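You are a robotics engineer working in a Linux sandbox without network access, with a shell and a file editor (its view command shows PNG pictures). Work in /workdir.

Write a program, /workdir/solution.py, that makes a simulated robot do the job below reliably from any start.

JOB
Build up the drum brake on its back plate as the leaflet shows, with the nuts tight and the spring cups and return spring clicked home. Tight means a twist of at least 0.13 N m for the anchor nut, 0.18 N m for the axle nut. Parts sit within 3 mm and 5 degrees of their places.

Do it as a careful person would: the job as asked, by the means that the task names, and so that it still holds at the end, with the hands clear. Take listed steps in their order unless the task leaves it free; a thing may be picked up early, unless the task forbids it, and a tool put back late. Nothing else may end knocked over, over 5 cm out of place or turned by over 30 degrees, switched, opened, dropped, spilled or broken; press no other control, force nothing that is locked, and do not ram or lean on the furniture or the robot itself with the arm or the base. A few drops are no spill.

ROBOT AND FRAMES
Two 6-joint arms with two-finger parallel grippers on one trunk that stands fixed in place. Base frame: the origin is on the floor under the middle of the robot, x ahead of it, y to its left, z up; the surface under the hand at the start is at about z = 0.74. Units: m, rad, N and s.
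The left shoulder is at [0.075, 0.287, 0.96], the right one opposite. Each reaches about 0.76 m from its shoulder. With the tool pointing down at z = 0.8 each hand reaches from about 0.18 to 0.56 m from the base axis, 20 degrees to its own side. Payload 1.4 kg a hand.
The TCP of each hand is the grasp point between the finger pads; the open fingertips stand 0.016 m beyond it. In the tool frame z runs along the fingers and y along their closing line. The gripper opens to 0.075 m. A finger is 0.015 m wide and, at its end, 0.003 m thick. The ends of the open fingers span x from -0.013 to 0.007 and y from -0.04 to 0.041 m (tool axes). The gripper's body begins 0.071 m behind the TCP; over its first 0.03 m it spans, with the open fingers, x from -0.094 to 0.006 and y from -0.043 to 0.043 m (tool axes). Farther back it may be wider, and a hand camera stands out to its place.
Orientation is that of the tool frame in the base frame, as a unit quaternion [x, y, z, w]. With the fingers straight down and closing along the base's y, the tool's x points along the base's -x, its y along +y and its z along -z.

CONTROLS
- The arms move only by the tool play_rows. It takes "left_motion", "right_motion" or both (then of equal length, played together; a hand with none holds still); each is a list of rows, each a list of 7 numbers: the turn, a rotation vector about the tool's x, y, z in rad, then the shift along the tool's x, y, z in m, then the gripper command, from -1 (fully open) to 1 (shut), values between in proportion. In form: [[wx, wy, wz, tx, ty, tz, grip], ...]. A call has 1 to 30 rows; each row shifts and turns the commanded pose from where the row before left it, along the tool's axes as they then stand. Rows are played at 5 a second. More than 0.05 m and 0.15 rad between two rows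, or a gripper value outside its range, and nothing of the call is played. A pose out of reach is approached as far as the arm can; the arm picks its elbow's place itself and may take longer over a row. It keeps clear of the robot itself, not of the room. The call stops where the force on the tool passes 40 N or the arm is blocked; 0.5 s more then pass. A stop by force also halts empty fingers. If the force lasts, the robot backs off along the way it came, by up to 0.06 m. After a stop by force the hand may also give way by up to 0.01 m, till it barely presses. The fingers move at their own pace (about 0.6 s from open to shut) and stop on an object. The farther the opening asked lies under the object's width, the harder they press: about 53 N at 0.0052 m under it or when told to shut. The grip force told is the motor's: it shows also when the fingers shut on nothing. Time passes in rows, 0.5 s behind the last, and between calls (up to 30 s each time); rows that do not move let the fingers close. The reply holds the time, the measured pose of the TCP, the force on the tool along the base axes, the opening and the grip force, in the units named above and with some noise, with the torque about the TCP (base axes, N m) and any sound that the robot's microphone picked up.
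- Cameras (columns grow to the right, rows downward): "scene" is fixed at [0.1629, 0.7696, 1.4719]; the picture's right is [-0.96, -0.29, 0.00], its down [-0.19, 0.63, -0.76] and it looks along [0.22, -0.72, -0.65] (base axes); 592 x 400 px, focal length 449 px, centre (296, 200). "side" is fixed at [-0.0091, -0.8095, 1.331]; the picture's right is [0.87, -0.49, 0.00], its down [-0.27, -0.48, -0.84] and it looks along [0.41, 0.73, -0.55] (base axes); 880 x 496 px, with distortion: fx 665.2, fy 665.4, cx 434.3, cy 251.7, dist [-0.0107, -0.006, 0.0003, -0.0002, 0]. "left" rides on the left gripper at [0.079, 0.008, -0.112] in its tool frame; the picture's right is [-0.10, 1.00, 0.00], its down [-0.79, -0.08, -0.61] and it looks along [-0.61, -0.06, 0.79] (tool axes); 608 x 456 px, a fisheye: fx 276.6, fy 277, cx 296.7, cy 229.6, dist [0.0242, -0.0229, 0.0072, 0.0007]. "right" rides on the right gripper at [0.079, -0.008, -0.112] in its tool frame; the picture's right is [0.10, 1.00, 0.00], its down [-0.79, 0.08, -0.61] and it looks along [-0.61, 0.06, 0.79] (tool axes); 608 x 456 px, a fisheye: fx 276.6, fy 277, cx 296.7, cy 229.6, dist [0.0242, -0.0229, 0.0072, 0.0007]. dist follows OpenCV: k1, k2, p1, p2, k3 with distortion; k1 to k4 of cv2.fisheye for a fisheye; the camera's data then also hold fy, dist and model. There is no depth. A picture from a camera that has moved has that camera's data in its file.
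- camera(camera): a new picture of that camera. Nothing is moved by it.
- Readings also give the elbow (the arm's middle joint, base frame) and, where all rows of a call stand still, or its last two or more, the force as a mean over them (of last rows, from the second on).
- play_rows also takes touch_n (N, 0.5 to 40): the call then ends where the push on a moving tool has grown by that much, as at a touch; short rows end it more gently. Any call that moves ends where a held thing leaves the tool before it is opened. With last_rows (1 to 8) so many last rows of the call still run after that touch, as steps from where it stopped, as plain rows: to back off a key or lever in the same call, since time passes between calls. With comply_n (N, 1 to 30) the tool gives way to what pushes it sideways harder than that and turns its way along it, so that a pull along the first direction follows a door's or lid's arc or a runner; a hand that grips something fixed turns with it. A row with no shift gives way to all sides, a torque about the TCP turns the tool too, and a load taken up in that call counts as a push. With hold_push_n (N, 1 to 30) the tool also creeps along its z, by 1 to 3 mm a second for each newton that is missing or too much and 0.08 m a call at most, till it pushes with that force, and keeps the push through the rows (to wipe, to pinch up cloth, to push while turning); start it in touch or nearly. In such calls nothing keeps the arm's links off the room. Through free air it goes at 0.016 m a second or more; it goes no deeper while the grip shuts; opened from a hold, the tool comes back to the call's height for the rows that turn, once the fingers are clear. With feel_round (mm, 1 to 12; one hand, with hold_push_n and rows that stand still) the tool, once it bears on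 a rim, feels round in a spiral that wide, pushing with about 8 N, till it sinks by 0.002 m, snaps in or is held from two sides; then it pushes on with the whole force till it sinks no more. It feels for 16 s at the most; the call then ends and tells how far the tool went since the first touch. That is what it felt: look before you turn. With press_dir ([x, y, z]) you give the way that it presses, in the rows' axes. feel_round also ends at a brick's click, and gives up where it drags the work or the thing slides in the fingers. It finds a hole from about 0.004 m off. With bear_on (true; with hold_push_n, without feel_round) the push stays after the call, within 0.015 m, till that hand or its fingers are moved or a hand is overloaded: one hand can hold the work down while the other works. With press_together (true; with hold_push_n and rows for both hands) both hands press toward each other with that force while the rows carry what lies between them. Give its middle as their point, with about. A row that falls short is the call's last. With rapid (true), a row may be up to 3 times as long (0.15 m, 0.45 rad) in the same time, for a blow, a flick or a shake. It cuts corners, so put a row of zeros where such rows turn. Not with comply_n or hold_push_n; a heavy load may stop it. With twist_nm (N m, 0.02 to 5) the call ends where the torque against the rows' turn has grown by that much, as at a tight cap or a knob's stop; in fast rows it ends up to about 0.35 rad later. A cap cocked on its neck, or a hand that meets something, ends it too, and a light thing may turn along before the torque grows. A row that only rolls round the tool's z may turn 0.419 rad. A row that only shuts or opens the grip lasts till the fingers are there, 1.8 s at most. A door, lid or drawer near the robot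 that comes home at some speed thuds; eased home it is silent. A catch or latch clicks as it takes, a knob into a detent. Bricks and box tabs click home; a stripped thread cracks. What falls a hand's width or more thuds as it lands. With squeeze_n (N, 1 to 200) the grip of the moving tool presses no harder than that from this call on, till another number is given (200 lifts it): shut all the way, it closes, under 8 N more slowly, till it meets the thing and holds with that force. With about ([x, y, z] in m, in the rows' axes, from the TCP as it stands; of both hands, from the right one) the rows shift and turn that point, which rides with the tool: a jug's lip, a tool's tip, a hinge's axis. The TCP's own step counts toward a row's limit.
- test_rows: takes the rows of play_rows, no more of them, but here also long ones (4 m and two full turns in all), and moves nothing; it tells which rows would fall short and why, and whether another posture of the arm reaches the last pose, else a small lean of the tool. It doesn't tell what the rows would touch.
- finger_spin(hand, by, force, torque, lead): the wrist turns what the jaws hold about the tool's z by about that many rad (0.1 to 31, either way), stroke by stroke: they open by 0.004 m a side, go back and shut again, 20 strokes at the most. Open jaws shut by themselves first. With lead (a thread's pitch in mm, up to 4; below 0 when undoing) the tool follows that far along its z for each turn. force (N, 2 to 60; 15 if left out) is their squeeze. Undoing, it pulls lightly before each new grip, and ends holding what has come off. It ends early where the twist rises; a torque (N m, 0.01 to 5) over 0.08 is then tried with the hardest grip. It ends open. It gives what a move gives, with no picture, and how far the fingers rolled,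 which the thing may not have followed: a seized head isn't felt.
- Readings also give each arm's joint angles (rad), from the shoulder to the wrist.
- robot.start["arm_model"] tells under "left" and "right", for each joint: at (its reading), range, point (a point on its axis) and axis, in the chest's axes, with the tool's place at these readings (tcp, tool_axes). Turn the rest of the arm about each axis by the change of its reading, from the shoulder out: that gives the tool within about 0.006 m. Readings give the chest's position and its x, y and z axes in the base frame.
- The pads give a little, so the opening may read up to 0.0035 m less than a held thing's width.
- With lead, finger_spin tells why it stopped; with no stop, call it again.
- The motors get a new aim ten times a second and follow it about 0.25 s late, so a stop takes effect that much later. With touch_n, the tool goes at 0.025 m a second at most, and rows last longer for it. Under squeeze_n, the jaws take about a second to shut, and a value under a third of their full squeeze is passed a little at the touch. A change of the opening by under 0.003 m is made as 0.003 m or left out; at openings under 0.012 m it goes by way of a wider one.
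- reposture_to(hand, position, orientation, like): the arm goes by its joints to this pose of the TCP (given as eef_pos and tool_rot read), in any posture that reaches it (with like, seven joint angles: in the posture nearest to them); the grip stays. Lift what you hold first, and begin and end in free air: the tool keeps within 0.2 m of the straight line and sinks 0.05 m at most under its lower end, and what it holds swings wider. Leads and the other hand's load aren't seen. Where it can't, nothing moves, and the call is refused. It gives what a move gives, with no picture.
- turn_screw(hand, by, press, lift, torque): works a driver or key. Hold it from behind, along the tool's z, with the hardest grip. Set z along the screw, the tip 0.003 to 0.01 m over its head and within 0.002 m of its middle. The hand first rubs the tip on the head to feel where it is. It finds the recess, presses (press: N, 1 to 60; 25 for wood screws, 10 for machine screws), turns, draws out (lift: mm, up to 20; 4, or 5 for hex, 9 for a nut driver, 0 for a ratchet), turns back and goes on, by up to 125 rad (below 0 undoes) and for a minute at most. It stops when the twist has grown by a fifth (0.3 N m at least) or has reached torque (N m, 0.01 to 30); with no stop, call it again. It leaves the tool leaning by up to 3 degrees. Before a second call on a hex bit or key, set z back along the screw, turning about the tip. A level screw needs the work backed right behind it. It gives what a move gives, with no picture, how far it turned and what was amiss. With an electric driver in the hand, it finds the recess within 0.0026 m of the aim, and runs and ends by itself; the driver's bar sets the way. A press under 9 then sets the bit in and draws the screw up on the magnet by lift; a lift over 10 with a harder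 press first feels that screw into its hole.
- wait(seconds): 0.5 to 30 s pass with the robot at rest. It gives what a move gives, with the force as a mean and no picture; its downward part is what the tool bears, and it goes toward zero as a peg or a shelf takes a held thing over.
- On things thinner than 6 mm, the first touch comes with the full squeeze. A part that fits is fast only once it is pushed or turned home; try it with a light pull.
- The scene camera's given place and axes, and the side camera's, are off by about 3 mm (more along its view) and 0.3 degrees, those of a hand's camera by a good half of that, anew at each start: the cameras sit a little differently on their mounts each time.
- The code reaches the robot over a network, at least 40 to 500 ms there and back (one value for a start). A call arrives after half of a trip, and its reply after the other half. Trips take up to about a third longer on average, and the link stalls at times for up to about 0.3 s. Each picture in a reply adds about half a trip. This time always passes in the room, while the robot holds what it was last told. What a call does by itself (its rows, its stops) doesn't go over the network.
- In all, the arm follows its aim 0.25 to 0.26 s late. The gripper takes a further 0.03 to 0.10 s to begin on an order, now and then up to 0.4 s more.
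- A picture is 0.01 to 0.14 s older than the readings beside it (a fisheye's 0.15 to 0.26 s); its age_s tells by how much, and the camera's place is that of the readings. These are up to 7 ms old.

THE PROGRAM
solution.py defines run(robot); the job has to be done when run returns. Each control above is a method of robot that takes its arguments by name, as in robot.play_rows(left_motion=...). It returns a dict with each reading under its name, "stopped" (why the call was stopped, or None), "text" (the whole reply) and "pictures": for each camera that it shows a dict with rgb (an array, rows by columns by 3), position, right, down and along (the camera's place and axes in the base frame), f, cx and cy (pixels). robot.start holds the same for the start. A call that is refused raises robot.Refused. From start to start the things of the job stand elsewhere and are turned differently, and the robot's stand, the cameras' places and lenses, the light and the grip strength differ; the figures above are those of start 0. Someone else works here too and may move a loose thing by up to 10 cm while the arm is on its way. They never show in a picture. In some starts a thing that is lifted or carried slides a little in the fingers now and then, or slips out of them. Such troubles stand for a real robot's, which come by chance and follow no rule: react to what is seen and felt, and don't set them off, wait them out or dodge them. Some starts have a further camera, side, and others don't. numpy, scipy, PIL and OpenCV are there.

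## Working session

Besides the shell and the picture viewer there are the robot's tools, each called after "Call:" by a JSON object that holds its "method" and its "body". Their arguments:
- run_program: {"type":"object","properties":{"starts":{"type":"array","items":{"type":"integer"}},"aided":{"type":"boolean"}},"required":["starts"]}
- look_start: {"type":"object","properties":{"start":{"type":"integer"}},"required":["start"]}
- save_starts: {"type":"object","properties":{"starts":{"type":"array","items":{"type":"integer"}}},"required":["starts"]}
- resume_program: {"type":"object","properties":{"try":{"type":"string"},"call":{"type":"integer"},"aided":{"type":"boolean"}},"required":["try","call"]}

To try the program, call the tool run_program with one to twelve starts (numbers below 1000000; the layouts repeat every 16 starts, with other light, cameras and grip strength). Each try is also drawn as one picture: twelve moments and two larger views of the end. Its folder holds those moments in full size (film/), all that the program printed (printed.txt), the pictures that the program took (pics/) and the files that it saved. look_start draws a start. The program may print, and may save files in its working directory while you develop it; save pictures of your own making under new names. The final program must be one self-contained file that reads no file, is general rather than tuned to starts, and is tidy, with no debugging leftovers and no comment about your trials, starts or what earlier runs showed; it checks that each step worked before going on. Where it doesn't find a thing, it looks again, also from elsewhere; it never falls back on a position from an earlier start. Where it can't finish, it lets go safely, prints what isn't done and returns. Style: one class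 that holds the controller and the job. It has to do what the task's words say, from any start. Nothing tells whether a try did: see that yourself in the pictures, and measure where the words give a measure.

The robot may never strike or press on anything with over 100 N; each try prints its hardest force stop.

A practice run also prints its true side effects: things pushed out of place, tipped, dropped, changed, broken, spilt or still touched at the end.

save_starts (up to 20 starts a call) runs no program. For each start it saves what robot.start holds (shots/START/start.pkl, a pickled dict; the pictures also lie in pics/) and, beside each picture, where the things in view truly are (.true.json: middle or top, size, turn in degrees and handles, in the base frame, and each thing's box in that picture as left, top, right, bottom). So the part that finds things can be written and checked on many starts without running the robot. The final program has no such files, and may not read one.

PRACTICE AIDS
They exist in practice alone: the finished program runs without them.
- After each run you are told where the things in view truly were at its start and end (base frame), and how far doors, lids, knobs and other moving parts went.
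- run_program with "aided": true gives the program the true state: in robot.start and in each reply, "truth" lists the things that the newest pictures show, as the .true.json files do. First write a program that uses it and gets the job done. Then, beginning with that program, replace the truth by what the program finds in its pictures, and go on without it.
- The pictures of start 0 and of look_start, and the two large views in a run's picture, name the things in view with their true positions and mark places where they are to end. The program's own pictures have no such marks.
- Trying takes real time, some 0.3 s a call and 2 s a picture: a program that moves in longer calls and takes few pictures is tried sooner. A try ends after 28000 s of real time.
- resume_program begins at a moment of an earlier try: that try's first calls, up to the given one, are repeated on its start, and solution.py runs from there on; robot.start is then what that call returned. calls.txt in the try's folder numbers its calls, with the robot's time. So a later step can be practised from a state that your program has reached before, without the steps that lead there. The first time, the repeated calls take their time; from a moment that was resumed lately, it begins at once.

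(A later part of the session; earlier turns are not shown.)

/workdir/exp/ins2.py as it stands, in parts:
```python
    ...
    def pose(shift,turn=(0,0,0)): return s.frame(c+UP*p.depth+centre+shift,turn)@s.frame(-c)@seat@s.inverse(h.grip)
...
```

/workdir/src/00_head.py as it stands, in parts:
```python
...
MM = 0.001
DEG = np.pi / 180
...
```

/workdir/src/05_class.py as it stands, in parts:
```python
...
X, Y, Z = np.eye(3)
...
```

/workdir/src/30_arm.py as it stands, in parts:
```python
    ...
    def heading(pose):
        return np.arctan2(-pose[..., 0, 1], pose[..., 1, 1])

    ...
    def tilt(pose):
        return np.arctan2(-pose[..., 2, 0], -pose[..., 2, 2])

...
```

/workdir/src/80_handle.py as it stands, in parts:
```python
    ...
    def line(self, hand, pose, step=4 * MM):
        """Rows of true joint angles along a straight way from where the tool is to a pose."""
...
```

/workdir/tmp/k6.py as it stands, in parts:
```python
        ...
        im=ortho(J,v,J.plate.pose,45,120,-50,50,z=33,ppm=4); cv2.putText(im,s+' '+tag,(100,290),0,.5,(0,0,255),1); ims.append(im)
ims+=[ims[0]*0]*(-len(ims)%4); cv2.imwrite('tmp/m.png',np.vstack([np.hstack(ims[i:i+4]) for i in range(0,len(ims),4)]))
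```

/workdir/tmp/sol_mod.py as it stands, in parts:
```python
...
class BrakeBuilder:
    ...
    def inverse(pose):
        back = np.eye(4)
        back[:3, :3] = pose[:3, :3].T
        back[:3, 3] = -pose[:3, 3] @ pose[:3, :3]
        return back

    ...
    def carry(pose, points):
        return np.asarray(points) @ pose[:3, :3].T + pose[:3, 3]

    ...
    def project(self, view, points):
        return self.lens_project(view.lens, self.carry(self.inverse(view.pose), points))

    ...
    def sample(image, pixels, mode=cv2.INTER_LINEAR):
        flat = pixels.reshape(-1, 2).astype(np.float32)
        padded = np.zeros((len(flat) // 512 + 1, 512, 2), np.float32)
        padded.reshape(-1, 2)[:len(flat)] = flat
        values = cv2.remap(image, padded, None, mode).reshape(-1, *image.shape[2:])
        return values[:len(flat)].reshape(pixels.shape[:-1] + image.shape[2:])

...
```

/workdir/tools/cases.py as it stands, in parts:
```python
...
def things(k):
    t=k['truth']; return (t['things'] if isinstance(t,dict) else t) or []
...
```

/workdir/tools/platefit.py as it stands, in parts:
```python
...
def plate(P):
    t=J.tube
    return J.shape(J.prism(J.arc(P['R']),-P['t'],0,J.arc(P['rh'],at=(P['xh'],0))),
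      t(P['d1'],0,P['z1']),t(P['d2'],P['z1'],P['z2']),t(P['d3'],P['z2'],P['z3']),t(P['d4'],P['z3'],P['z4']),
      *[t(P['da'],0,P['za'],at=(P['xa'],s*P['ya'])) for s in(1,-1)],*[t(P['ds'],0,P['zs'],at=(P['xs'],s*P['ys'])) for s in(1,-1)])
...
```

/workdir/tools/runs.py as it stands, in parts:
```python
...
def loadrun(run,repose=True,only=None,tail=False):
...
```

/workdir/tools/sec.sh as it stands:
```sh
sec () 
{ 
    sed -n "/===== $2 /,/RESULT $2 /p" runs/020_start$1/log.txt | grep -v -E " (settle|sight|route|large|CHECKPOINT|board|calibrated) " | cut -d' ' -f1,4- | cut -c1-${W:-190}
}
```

```bash
cd /workdir && . tools/sec.sh; W=140 sec 72 7 | grep -v -E "TRUE" | head -50;  W=140 sec 69 7 | grep -v -E "located" | head -30; W=140 sec 77 7 | grep -v -E "located" | head -34
```

```text
338 ===== 7 roller
343 inspected anchor nut [0.5179 -0.3708 0.7571] 1.21e-06 0.474 anchor nut/0:0.47 cup/0:0.20 cup/0:0.20
347 inspected cup [0.3503 -0.0604 0.7438] 1.21e-06 0.37 cup/0:0.36 cup/180:0.29 cup/180:0.29
352 inspected anchor nut [0.5784 0.3811 0.7452] 1.71e-06 0.483 anchor nut/0:0.48 cup/180:0.28 cup/180:0.28
357 inspected washer [0.379 -0.286 0.7633] 0 0.456 washer/0:0.45 cup/0:0.17 cup/0:0.16
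405 stock hub [0.3761 -0.4133 0.7787] 0.0257 {'hub': 0.58}
405 stock link [0.4217 0.142 0.7647] 1.77 {'link': 0.39}
405 stock return spring [0.3671 0.2053 0.7682] 2.25 {'return spring': 0.25}
405 stock steady spring [0.5285 0.1258 0.763] 0.973 {'steady spring': 0.46}
405 stock cup [0.3501 -0.0644 0.7445] 0.531 {'anchor nut': 0.18, 'cup': 0.28, 'roller': 0.12}
405 stock cup [0.4001 -0.3362 0.7567] 1.07 {'anchor nut': 0.22, 'cup': 0.31, 'roller': 0.14}
405 stock roller [0.6944 0.3444 0.7585] 88.5 {'cup': 0.09, 'anchor nut': 0.11, 'roller': 0.11}
405 stock anchor nut [0.5778 0.3825 0.7444] 0.575 {'anchor nut': 0.33, 'cup': 0.27, 'roller': 0.2}
405 stock axle nut [0.4471 -0.2435 0.7586] 0.715 {'axle nut': 0.72}
405 stock roller [0.2382 -0.2627 0.751] 90.3 {'cup': 0.16, 'roller': 0.24}
405 stock washer [0.3779 -0.2871 0.7619] 0.484 {'roller': 0.1, 'cup': 0.18, 'washer': 0.39}
405 stock steady spring [0.5129 -0.2735 0.7591] 0.377 {'steady spring': 0.44}
405 stock anchor nut [0.2993 -0.3877 0.7463] 93.4 {'roller': -0.16, 'cup': -0.03, 'anchor nut': 0.18}
405 stock roller [0.6663 -0.0547 0.7564] 89.3 {'anchor nut': -0.03, 'cup': -0.01, 'roller': 0.11}
405 stock anchor nut [0.2622 -0.1576 0.7456] 89.6 {'cup': -0.14, 'roller': -0.06, 'anchor nut': 0.12}
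411 stopped stopped in row 28 (right hand): the arm was blocked; the commanded pose is now the measured one
419 inspected anchor nut [0.5782 0.3811 0.7454] 1.71e-06 0.484 anchor nut/0:0.48 cup/180:0.31 cup/180:0.30
424 inspected cup [0.4019 -0.3363 0.7563] 0 0.449 cup/0:0.45 cup/180:0.31 cup/180:0.30
428 inspected cup [0.3505 -0.0608 0.7443] 0 0.377 cup/0:0.38 cup/180:0.29 cup/180:0.29
474 stock link [0.4211 0.1415 0.7631] 0.467 {'link': 0.46}
474 stock hub [0.377 -0.4157 0.7778] 0.179 {'hub': 0.42}
474 stock return spring [0.3668 0.202 0.7663] 145 {'return spring': 0.29}
474 stock steady spring [0.5315 0.1235 0.7591] 1.27 {'steady spring': 0.52}
474 stock cup [0.4021 -0.3383 0.7525] 0.842 {'anchor nut': 0.11, 'roller': 0.15, 'cup': 0.22}
474 stock anchor nut [0.5785 0.3795 0.7457] 0.0792 {'cup': 0.44, 'anchor nut': 0.53}
474 stock cup [0.3163 -0.4671 0.7458] 87.4 {'cup': 0.2, 'roller': 0.09}
474 stock washer [0.3787 -0.2894 0.7576] 1.13 {'roller': -0.15, 'washer': 0.25}
474 stock steady spring [0.5112 -0.2747 0.7614] 1.14 {'steady spring': 0.35}
474 stock roller [0.6149 -0.0144 0.8057] 90.1 {'anchor nut': -0.01, 'cup': 0.01, 'roller': 0.08}
474 stock roller [0.5235 -0.2162 0.7488] 90.6 {'cup': 0.09, 'anchor nut': 0.17, 'roller': 0.18}
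474 stock axle nut [0.449 -0.2446 0.7559] 0.606 {'axle nut': 0.43}
474 stock cup [0.348 -0.0637 0.7473] 0.619 {'anchor nut': 0.16, 'roller': 0.16, 'cup': 0.25}
478 inspected roller [0.5247 -0.2157 0.7505] 90 0.302 roller/90:0.30 anchor nut/90:0.24 cup/90:0.13
478 plan roller ('right', 0.73, -20) False
484 resight roller 0.159 [4.25 0.26 -0.06]
487 shut right 20.7 19.8 50.6
489 held roller [0.16 0.11 0.18 0.08 0.03 -0.07] [0.01 0.00 -0.00 0.00 -2.41 -0.00]
494 located 0.29 [2.18 0.11 -0.30]
494 held roller [0.10 -0.06 0.07 0.05 0.10 -0.01] [0.25 0.01 1.37 0.03 3.48 -0.03]
494 offset [-1.60 0.05 15.35]
497 located 0.223 [3.17 -1.11 0.08]
497 held roller [0.17 0.12 0.07 0.07 0.15 -0.09] [-0.12 0.00 -0.05 0.01 -2.02 -0.02]
497 offset [-0.53 0.05 12.09]
499 touched [0.14 -5.41 -8.85] [-0.0073 1 -0]
500 swept [0.37 -1.36 -10.52]
316 ===== 7 roller
321 inspected roller [0.6905 -0.3258 0.7474] 1.21e-06 0.484 roller/0:0.48 cup/180:0.20 cup/180:0.19
321 plan roller ('right', 3.2, 50) True
327 resight roller 0.367 [0.38 -2.44 -0.19]
331 shut right 20.7 19.6 60.2
336 held roller [0.24 0.19 0.08 0.15 0.00 0.20] [-0.85 0.10 -0.11 -0.01 0.31 -0.01]
345 inspected roller [0.3526 -0.0767 0.7473] 0 0.528 roller/0:0.53 cup/180:0.22 cup/180:0.18
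345 plan roller ('right', 0.86, 45) False
348 resight roller 0.407 [0.2745 0.0887 -0.4535]
351 shut right 20.7 19.6 60
353 held roller [0.45 0.40 0.32 0.23 0.02 0.20] [-0.58 0.19 0.24 0.02 0.26 -0.02]
356 held roller [0.16 0.11 0.09 0.07 -0.03 0.09] [-0.43 -0.02 0.37 0.03 0.61 -0.03]
356 offset [-1.17 -0.27 10.19]
359 held roller [0.28 0.23 0.16 0.21 -0.02 0.16] [-0.34 0.14 -0.02 -0.04 1.04 0.05]
359 offset [-0.70 0.28 3.38]
361 touched [-0.99 -2.03 -0.59] [0.2539 0.9672 -0]
362 swept [-0.44 0.25 -11.91]
363 lowered [-1.17 1.23 0.66] 8
368 wiggled [-0.64 1.25 0.46] 5.03 [-1.25 2.93 -0.01] [0.29 -1.59 -0.02] [-1.58 0.78 -0.25] [2.53 -2.12 0.28]
368 PUT True
372 check roller [0.2719 0.0558 -0.0346 0.0887] [-2.32 -1.48 -0.05] [0.0146 -0.1163 0.0011]
372   TRUE cam roller [1.75 -3.49 -1.06] 180 None
372   TRUE brake camshaft [0.75 21.51 -17.06] 0 None
372 RESULT 7 roller True 173
732 ===== 7 roller
736 inspected anchor nut [0.5853 -0.3205 0.7584] 1.21e-06 0.623 anchor nut/0:0.62 cup/180:0.30 cup/180:0.30
741 inspected roller [0.7462 0.3001 0.749] 0 0.388 roller/0:0.39 cup/180:0.20 cup/0:0.20
741 plan roller ('left', 3.2, 52) True
744 resight roller 0.394 [0.5196 0.2834 -0.289]
747 shut left 20.7 19.1 56.1
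752 held roller [0.40 0.35 0.30 0.37 0.14 0.38] [1.16 -0.18 1.44 0.01 3.53 0.00]
762 inspected roller [0.4056 -0.1441 0.7486] 2.09e-06 0.521 roller/0:0.52 cup/90:0.15 cup/180:0.13
762 plan roller ('right', 0.63, 40) False
765 resight roller 0.49 [0.7579 0.5932 -0.6585]
769 shut right 20.7 19.9 55.6
771 held roller [0.32 0.27 0.22 0.15 0.04 0.03] [-0.01 0.14 0.04 -0.11 0.18 0.09]
775 held roller [0.27 0.22 0.12 0.19 -0.01 0.07] [0.67 0.17 -1.03 -0.04 0.36 0.03]
775 offset [-0.11 0.40 12.67]
777 held roller [0.26 0.21 0.12 0.16 -0.04 0.12] [0.29 0.21 -0.45 0.00 0.52 -0.01]
777 offset [1.46 1.74 5.97]
780 touched [-5.20 -2.47 1.61] [0.8615 0.5078 -0]
781 swept [-1.38 -1.69 -11.18]
782 lowered [-0.94 -0.88 1.33] 2
787 wiggled [0.20 -2.20 1.59] 8.32 [0.12 0.57 1.09] [-0.8195 -0.2303 -0.538] [-1.72 3.44 -0.73] [2.42 -3.78 0.17]
787 PUT True
791 check roller [0.0728 -0.092 -0.0364 -0.0023] [-0.1832 -0.3108 0.0691] [-0.005 -0.0041 -0]
795 check roller [0.1109 -0.059 -0.042 -0.0277] [0.0246 0.1794 -0.2205] [-0.0355 -0.007 -0.0002]
795   TRUE cam roller [1.03 -4.04 -3.02] 0 None
795 NOT SEATED
799 inspected roller [0.6377 -0.0516 0.8187] 0 0.479 roller/0:0.47 cup/0:0.23 cup/0:0.21
799 plan roller ('right', 0.71, 40) False
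803 resight roller 0.307 [-0.0759 -0.3824 0.1275]
806 shut right 20.7 19.9 56.4
808 held roller [0.19 0.14 0.08 0.14 -0.03 0.09] [-0.09 0.00 0.07 0.02 0.04 -0.02]
811 held roller [0.24 0.19 0.11 0.18 -0.02 0.12] [-0.05 0.08 -0.06 -0.01 -0.14 0.01]
811 offset [-1.00 -0.28 9.63]
816 held roller [0.24 0.19 0.13 0.15 -0.01 0.08] [0.22 -0.00 -0.25 -0.01 -0.15 0.01]
816 offset [-1.67 -2.36 1.82]
```

```bash
cd /workdir && grep -H REACH runs/020_start*/log.txt | cut -c15-200 | cut -d' ' -f1,5- | cut -c1-150; grep -h -o "out of reach.*" runs/020_start*/replies.txt | head -3;  . tools/sec.sh; W=160 sec 64 7 | grep -v -E "TRUE|stock" | head -70
```

```text
64/log.txt:303 rm can: row 27 (row 27: the arm would meet the robot's body; short by 0.017 m and 0.0 rad)
64/log.txt:434 rm can: row 1 (row 1: the arm would meet the robot's body; short by 0.011 m and 0.0 rad)
64/log.txt:469 rm can: row 19 (row 19: the arm would meet the robot's body; short by 0.017 m and 0.017 rad)
64/log.txt:487 rm can: row 16 (row 16: the arm would meet the robot's body; short by 0.016 m and 0.0 rad)
65/log.txt:1015 rm can: row 1 (row 1: the arm can't take that pose from this posture; short by 0.0 m and 0.052 rad)
out of reach, approached as far as the arm can: row 27 (row 27: the arm would meet the robot's body; short by 0.017 m and 0.0 rad)
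out of reach, approached as far as the arm can: row 1 (row 1: the arm would meet the robot's body; short by 0.011 m and 0.0 rad)
out of reach, approached as far as the arm can: row 19 (row 19: the arm would meet the robot's body; short by 0.017 m and 0.017 rad)
294 ===== 7 roller
298 inspected cup [0.5203 -0.1612 0.746] 180 0.404 cup/180:0.40 cup/0:0.25 cup/0:0.25
302 inspected anchor nut [0.4364 -0.3216 0.7567] 1.21e-06 0.643 anchor nut/0:0.64 cup/180:0.28 cup/180:0.27
303 REACH rm can: row 27 (row 27: the arm would meet the robot's body; short by 0.017 m and 0.0 rad)
306 inspected anchor nut [0.2312 -0.0676 0.7446] 0 0.528 anchor nut/0:0.53 cup/180:0.26 cup/180:0.26
311 inspected cup [0.2934 0.3559 0.7561] 1.71e-06 0.46 cup/0:0.46 cup/180:0.32 cup/180:0.32
364 inspected anchor nut [0.231 -0.0688 0.7448] 8.54e-07 0.55 anchor nut/0:0.55 cup/180:0.28 cup/180:0.27
374 inspected washer [0.2944 -0.2411 0.7641] 0 0.535 washer/0:0.53 cup/180:0.30 cup/180:0.30
379 inspected cup [0.2942 0.3558 0.7573] 1.21e-06 0.467 cup/0:0.44 cup/180:0.33 cup/180:0.32
432 inspected cup [0.5206 -0.162 0.7463] 180 0.405 cup/180:0.40 cup/0:0.26 cup/0:0.26
434 REACH rm can: row 1 (row 1: the arm would meet the robot's body; short by 0.011 m and 0.0 rad)
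437 inspected anchor nut [0.2312 -0.0693 0.7444] 0 0.529 anchor nut/0:0.53 cup/180:0.26 cup/180:0.26
441 inspected anchor nut [0.4365 -0.3209 0.7569] 2.26e-06 0.647 anchor nut/0:0.65 cup/180:0.26 cup/180:0.26
446 inspected cup [0.2937 0.3564 0.7559] 0 0.471 cup/0:0.46 cup/180:0.34 cup/180:0.33
451 inspected washer [0.2942 -0.2408 0.7641] 0 0.534 washer/0:0.53 cup/180:0.32 cup/180:0.31
460 inspected roller [0.3613 0.1264 0.751] 90 0.28 roller/90:0.28 roller/0:0.16 cup/90:0.14
460 plan roller ('left', 2.13, 48) True
463 resight roller 0.301 [-1.74 -0.57 -0.22]
467 shut left 20.7 19.7 52.9
469 REACH rm can: row 19 (row 19: the arm would meet the robot's body; short by 0.017 m and 0.017 rad)
474 held roller [0.60 0.55 0.47 0.58 0.34 0.57] [-0.53 0.01 1.25 0.03 -0.05 0.03]
486 inspected roller [0.2564 -0.0092 0.7464] 0 0.569 roller/0:0.57 cup/180:0.21 cup/180:0.21
486 plan roller ('right', 0.6, -15) False
487 REACH rm can: row 16 (row 16: the arm would meet the robot's body; short by 0.016 m and 0.0 rad)
492 resight roller 0.528 [-2.19 -1.46 -0.06]
495 shut right 20.7 19.7 53.3
497 held roller [0.40 0.35 0.33 0.23 0.35 0.13] [-0.14 -0.01 0.50 -0.13 -0.65 -0.03]
501 held roller [0.33 0.28 0.27 0.25 0.27 0.18] [-0.04 -0.06 -0.73 -0.04 0.09 -0.01]
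501 offset [-0.80 -0.59 11.73]
503 held roller [0.36 0.31 0.29 0.24 0.30 0.17] [0.25 0.12 -0.77 -0.07 0.87 -0.01]
503 offset [-1.20 -0.90 6.32]
505 touched [0.16 5.49 3.86] [0.2711 -0.9626 0]
506 swept [1.77 -6.34 -12.89]
507 lowered [1.60 -6.39 -0.90] 0.5
512 wiggled [0.91 -4.05 -0.99] 6.12 [1.70 -3.31 -0.32] [-0.57 2.37 0.05] [1.68 0.45 -0.01] [-2.81 0.48 0.28]
513 lowered [-0.96 -3.61 -0.97] 0
513 PUT True
517 located 0.205 [0.42 -0.2917 -0.7692]
517 check roller [0.6279 0.3922 0.2985 0.2155] [-0.11 1.96 -1.44] [-0.0333 -0.0062 0.0003]
517 RESULT 7 roller True 626
```

```bash
cd /workdir && export OMP_NUM_THREADS=1 OPENBLAS_NUM_THREADS=1; sed -n '/^460 /,/^497 /p' runs/020_start64/log.txt | cut -c1-150 | grep -v -E " sight "; cat > tmp/k7.py <<'E'
import sys; sys.path.insert(0,'/workdir/tools')
from cases import *
J,V,T=loadrun('runs/020_start64',repose=False,only=lambda k:455<k['n']<500)
for v in V:
    t=[t for t in things(vars(v)) if t['name'].startswith('left tr')]; tool=v.pose@J.inverse(v.hand.mount)
    print(v.n,v.tag,v.hand.name,tool[:3,3],'head %.0f tilt %.0f'%(J.heading(tool)/DEG,J.tilt(tool)/DEG),t and (t[0]['centre'],t[0]['yaw'],t[0]['tilt']))
print(J.plate.pose[:3,3])
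E
python tmp/k7.py; sed -n '/^#467/,/^#480/p' runs/020_start64/replies.txt | grep -v "joints allow" | cut -c1-200; ls runs/020_start64 | head -30
```

```text
460 1258 2441 inspected roller [0.3613 0.1264 0.751] 90 0.28 roller/90:0.28 roller/0:0.16 cup/90:0.14
460 1258 2457 plan roller ('left', 2.13, 48) True
460 1258 2458 route left 3 0.87
461 1274 2466 settle left [-0.26 1.54 0.17 -1.40 -0.20 -0.88] [0.36 1.50 -7.99]
462 1278 2467 settle left [-0.05 0.37 0.08 -0.73 -0.04 -0.03] [1.10 0.01 -1.69]
463 1278 2469 resight roller 0.301 [-1.74 -0.57 -0.22]
464 1283 2471 settle left [0.30 0.40 -0.13 -0.10 0.04 0.13] [-1.29 -1.82 -1.88]
465 1287 2473 settle left [0.05 -0.15 0.20 -0.36 -0.02 0.16] [0.0335 -0.4789 0.579]
467 1289 2474 shut left 20.7 19.7 52.9
468 1292 2479 route left -35.7 1.05
469 1297 2484 REACH rm can: row 19 (row 19: the arm would meet the robot's body; short by 0.017 m and 0.017 rad)
470 1300 2487 settle left [1.04 -30.35 35.34 -5.24 -1.18 0.98] [-38.47 70.34 101.29]
471 1304 2491 settle left [0.71 -18.94 21.17 0.63 -2.03 -1.87] [-26.91 42.54 78.22]
472 1308 2495 settle left [-0.21 -4.96 10.94 -7.92 0.80 1.19] [-1.11 11.92 -6.09]
473 1312 2498 settle left [-0.17 -2.09 4.84 -3.28 0.43 0.41] [0.15 6.12 -2.71]
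474 1312 2500 held roller [0.60 0.55 0.47 0.58 0.34 0.57] [-0.53 0.01 1.25 0.03 -0.05 0.03]
475 1316 2503 settle left [-0.01 -1.06 2.92 -1.85 0.12 0.27] [-1.28 4.26 -2.70]
476 1319 2507 settle left [-0.05 -1.03 1.20 -0.98 0.12 0.04] [1.05 -0.93 2.15]
480 1328 2515 route left -24.3 1.05
481 1333 2522 route right -5.46 1.05
483 1339 2529 route right -5.17 1.05
486 1349 2540 inspected roller [0.2564 -0.0092 0.7464] 0 0.569 roller/0:0.57 cup/180:0.21 cup/180:0.21
486 1349 2549 plan roller ('right', 0.6, -15) False
486 1349 2549 route right -8.89 1.05
487 1358 2554 REACH rm can: row 16 (row 16: the arm would meet the robot's body; short by 0.016 m and 0.0 rad)
488 1359 2555 settle right [0.65 -3.21 -3.43 8.16 0.63 0.31] [-3.84 -0.57 40.15]
489 1363 2557 settle right [0.28 -0.66 -1.26 3.52 0.81 -0.22] [-0.98 -3.68 13.01]
490 1366 2559 settle right [0.13 -0.58 -0.22 1.27 0.62 -0.13] [0.28 -1.92 6.40]
491 1370 2561 settle right [0.04 -0.12 -0.26 0.55 -0.02 -0.13] [-0.31 0.03 2.07]
492 1370 2562 resight roller 0.528 [-2.19 -1.46 -0.06]
493 1376 2567 settle right [0.06 -0.25 -0.18 0.32 0.08 -0.12] [0.26 0.97 2.39]
495 1377 2568 shut right 20.7 19.7 53.3
497 1380 2573 held roller [0.40 0.35 0.33 0.23 0.35 0.13] [-0.14 -0.01 0.50 -0.13 -0.65 -0.03]
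456 inspect roller left [0.626 0.415 0.812] head -27 tilt 31 ([0.405, 0.035, 0.807], -90.0, 0)
458 inspect cup left [0.408 0.143 0.799] head 20 tilt 2 ([0.405, 0.035, 0.807], -90.0, 0)
460 inspect cup left [0.375 0.113 0.811] head -69 tilt 24 ([0.405, 0.035, 0.807], -90.0, 0)
463 take roller left [0.362 0.133 0.785] head -85 tilt 48 ([0.405, 0.035, 0.807], -90.0, 0)
474 set down roller left [ 0.253 -0.008  0.768] head -105 tilt -35 ([0.405, 0.035, 0.807], -90.0, 0)
483 inspect roller right [0.248 0.033 0.801] head 97 tilt 5 ([0.389, 0.042, 0.803], -126.0, 9)
486 inspect roller right [0.278 0.004 0.826] head 17 tilt 15 ([0.389, 0.042, 0.803], -126.0, 9)
492 take roller right [ 0.255 -0.007  0.787] head 105 tilt -15 ([0.389, 0.042, 0.803], -126.0, 9)
497 mount roller right [ 0.254 -0.007  0.802] head 105 tilt -15 ([0.389, 0.042, 0.803], -126.0, 9)
[ 0.406 -0.025  0.791]
#467 play_rows {'left_motion': 1, 'squeeze_n': 200}
time_s: 1289.1
#468 play_rows {'left_motion': 10}
time_s: 1291.7
#469 play_rows {'left_motion': 30}
time_s: 1296.7
left hand out of reach, approached as far as the arm can: row 19 (row 19: the arm would meet the robot's body; short by 0.017 m and 0.017 rad)
#470 play_rows {'left_motion': 13}
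time_s: 1299.8
#471 play_rows {'left_motion': 17}
time_s: 1303.8
#472 play_rows {'left_motion': 17}
time_s: 1307.8
#473 play_rows {'left_motion': 16}
time_s: 1311.5
#475 play_rows {'left_motion': 16}
time_s: 1315.5
#476 play_rows {'left_motion': 16}
time_s: 1319.4
#477 play_rows {'left_motion': 10}
time_s: 1321.9
#478 play_rows {'left_motion': [[-0.0013705, 0.0034401, 0.0006975, 0.0015716, 0.0001877, -0.0016829, 1.0], [-0.0013727, 0.0034379, 0.0007036, 0.0015811, 0.0001856, -0.0016777, 1.0], [-0.0013749, 0.003
time_s: 1323.1
#479 play_rows {'left_motion': 1}
time_s: 1324.1
#480 play_rows {'left_motion': 15}
calls.txt
ck1130.pkl
ck122.pkl
ck1245.pkl
ck1296.pkl
ck1326.pkl
ck1453.pkl
ck156.pkl
ck191.pkl
ck227.pkl
ck262.pkl
ck294.pkl
ck50.pkl
ck517.pkl
ck548.pkl
ck670.pkl
ck786.pkl
ck818.pkl
ck849.pkl
ck86.pkl
ck893.pkl
film
film.png
log.txt
pics
printed.txt
replies.txt
solution.py
state.pkl
```

```bash
cd /workdir && python - <<'E'
import glob,numpy as np
allm=[]
for f in sorted(glob.glob('runs/020_start*/log.txt')):
    k=None; bad=[]
    for l in open(f):
        w=l.split()
        if '=====' in l: k=w[4]
        if len(w)>5 and w[3]=='route':
            m=float(w[5]); allm.append(m)
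            if m<-8: bad.append('%s:%s:%s%.0f'%(k,w[0],w[4][0],m))
    print(f[14:16],' '.join(bad))
print(len(allm),np.histogram(allm,[-100,-25,-15,-8,-4,0,100])[0])
E
grep -h " settle " runs/020_start*/log.txt | python -c "
import sys,re,numpy as np
L=[np.linalg.norm([float(x) for x in re.findall(r'-?[\d.]+',l.split('[')[-1])]) for l in sys.stdin]; print(len(L),np.histogram(L,[0,1,2,3,5,8,12,20,40,200])[0])"
```

```text
64 7:468:l-36 7:480:l-24 7:486:r-9 7:497:r-15 9:548:l-15 9:558:l-13
65 
66 
67 
68 15:1609:r-9
69 
70 
71 
72 
73 
77 15:1740:r-9
78 
2944 [   1    2    5    2    4 2930]
2979 [319 764 585 699 400 153  51   1   7]
```

```bash
cd /workdir && export OMP_NUM_THREADS=1 OPENBLAS_NUM_THREADS=1; cat > tmp/k8.py <<'E'
import sys; sys.path.insert(0,'/workdir/tools')
from cases import *
ims=[]
for s in sys.argv[1:]:
    J,V,T=loadrun('runs/020_start'+s,repose=True,only=lambda k:k['tag']=='survey'); V=V[:18]
    xs=np.arange(330,-330,-2.); ys=np.arange(700,-700,-2.); Y,X=np.meshgrid(ys,xs); P=J.carry(J.plate.pose,np.stack([X,Y,0*X-50],-1)*MM)
    best=np.zeros(X.shape); im=np.zeros(X.shape+(3,),np.uint8)
    for v in V:
        px=J.project(v,P); d=v.pose[:3,3]-P; w=J.sample(v.free,px,cv2.INTER_NEAREST)*d[...,2]/np.linalg.norm(d,axis=-1); m=w>best; im[m]=J.sample(v.rgb,px)[m][:,::-1]; best[m]=w[m]
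    for x in(-300,-200,-100,0,100,200,300): cv2.putText(im,str(x),(0,(330-x)//2+4),0,.4,(0,0,255),1); cv2.line(im,(30,(330-x)//2),(700,(330-x)//2),(0,255,255),1) if abs(x)==200 else 0
    ims.append(im)
cv2.imwrite('tmp/m.png',np.vstack([np.hstack(ims[i:i+2]) for i in range(0,len(ims),2)]))
E
python tmp/k8.py 64 68 66 77
```

```text
(no output)
```

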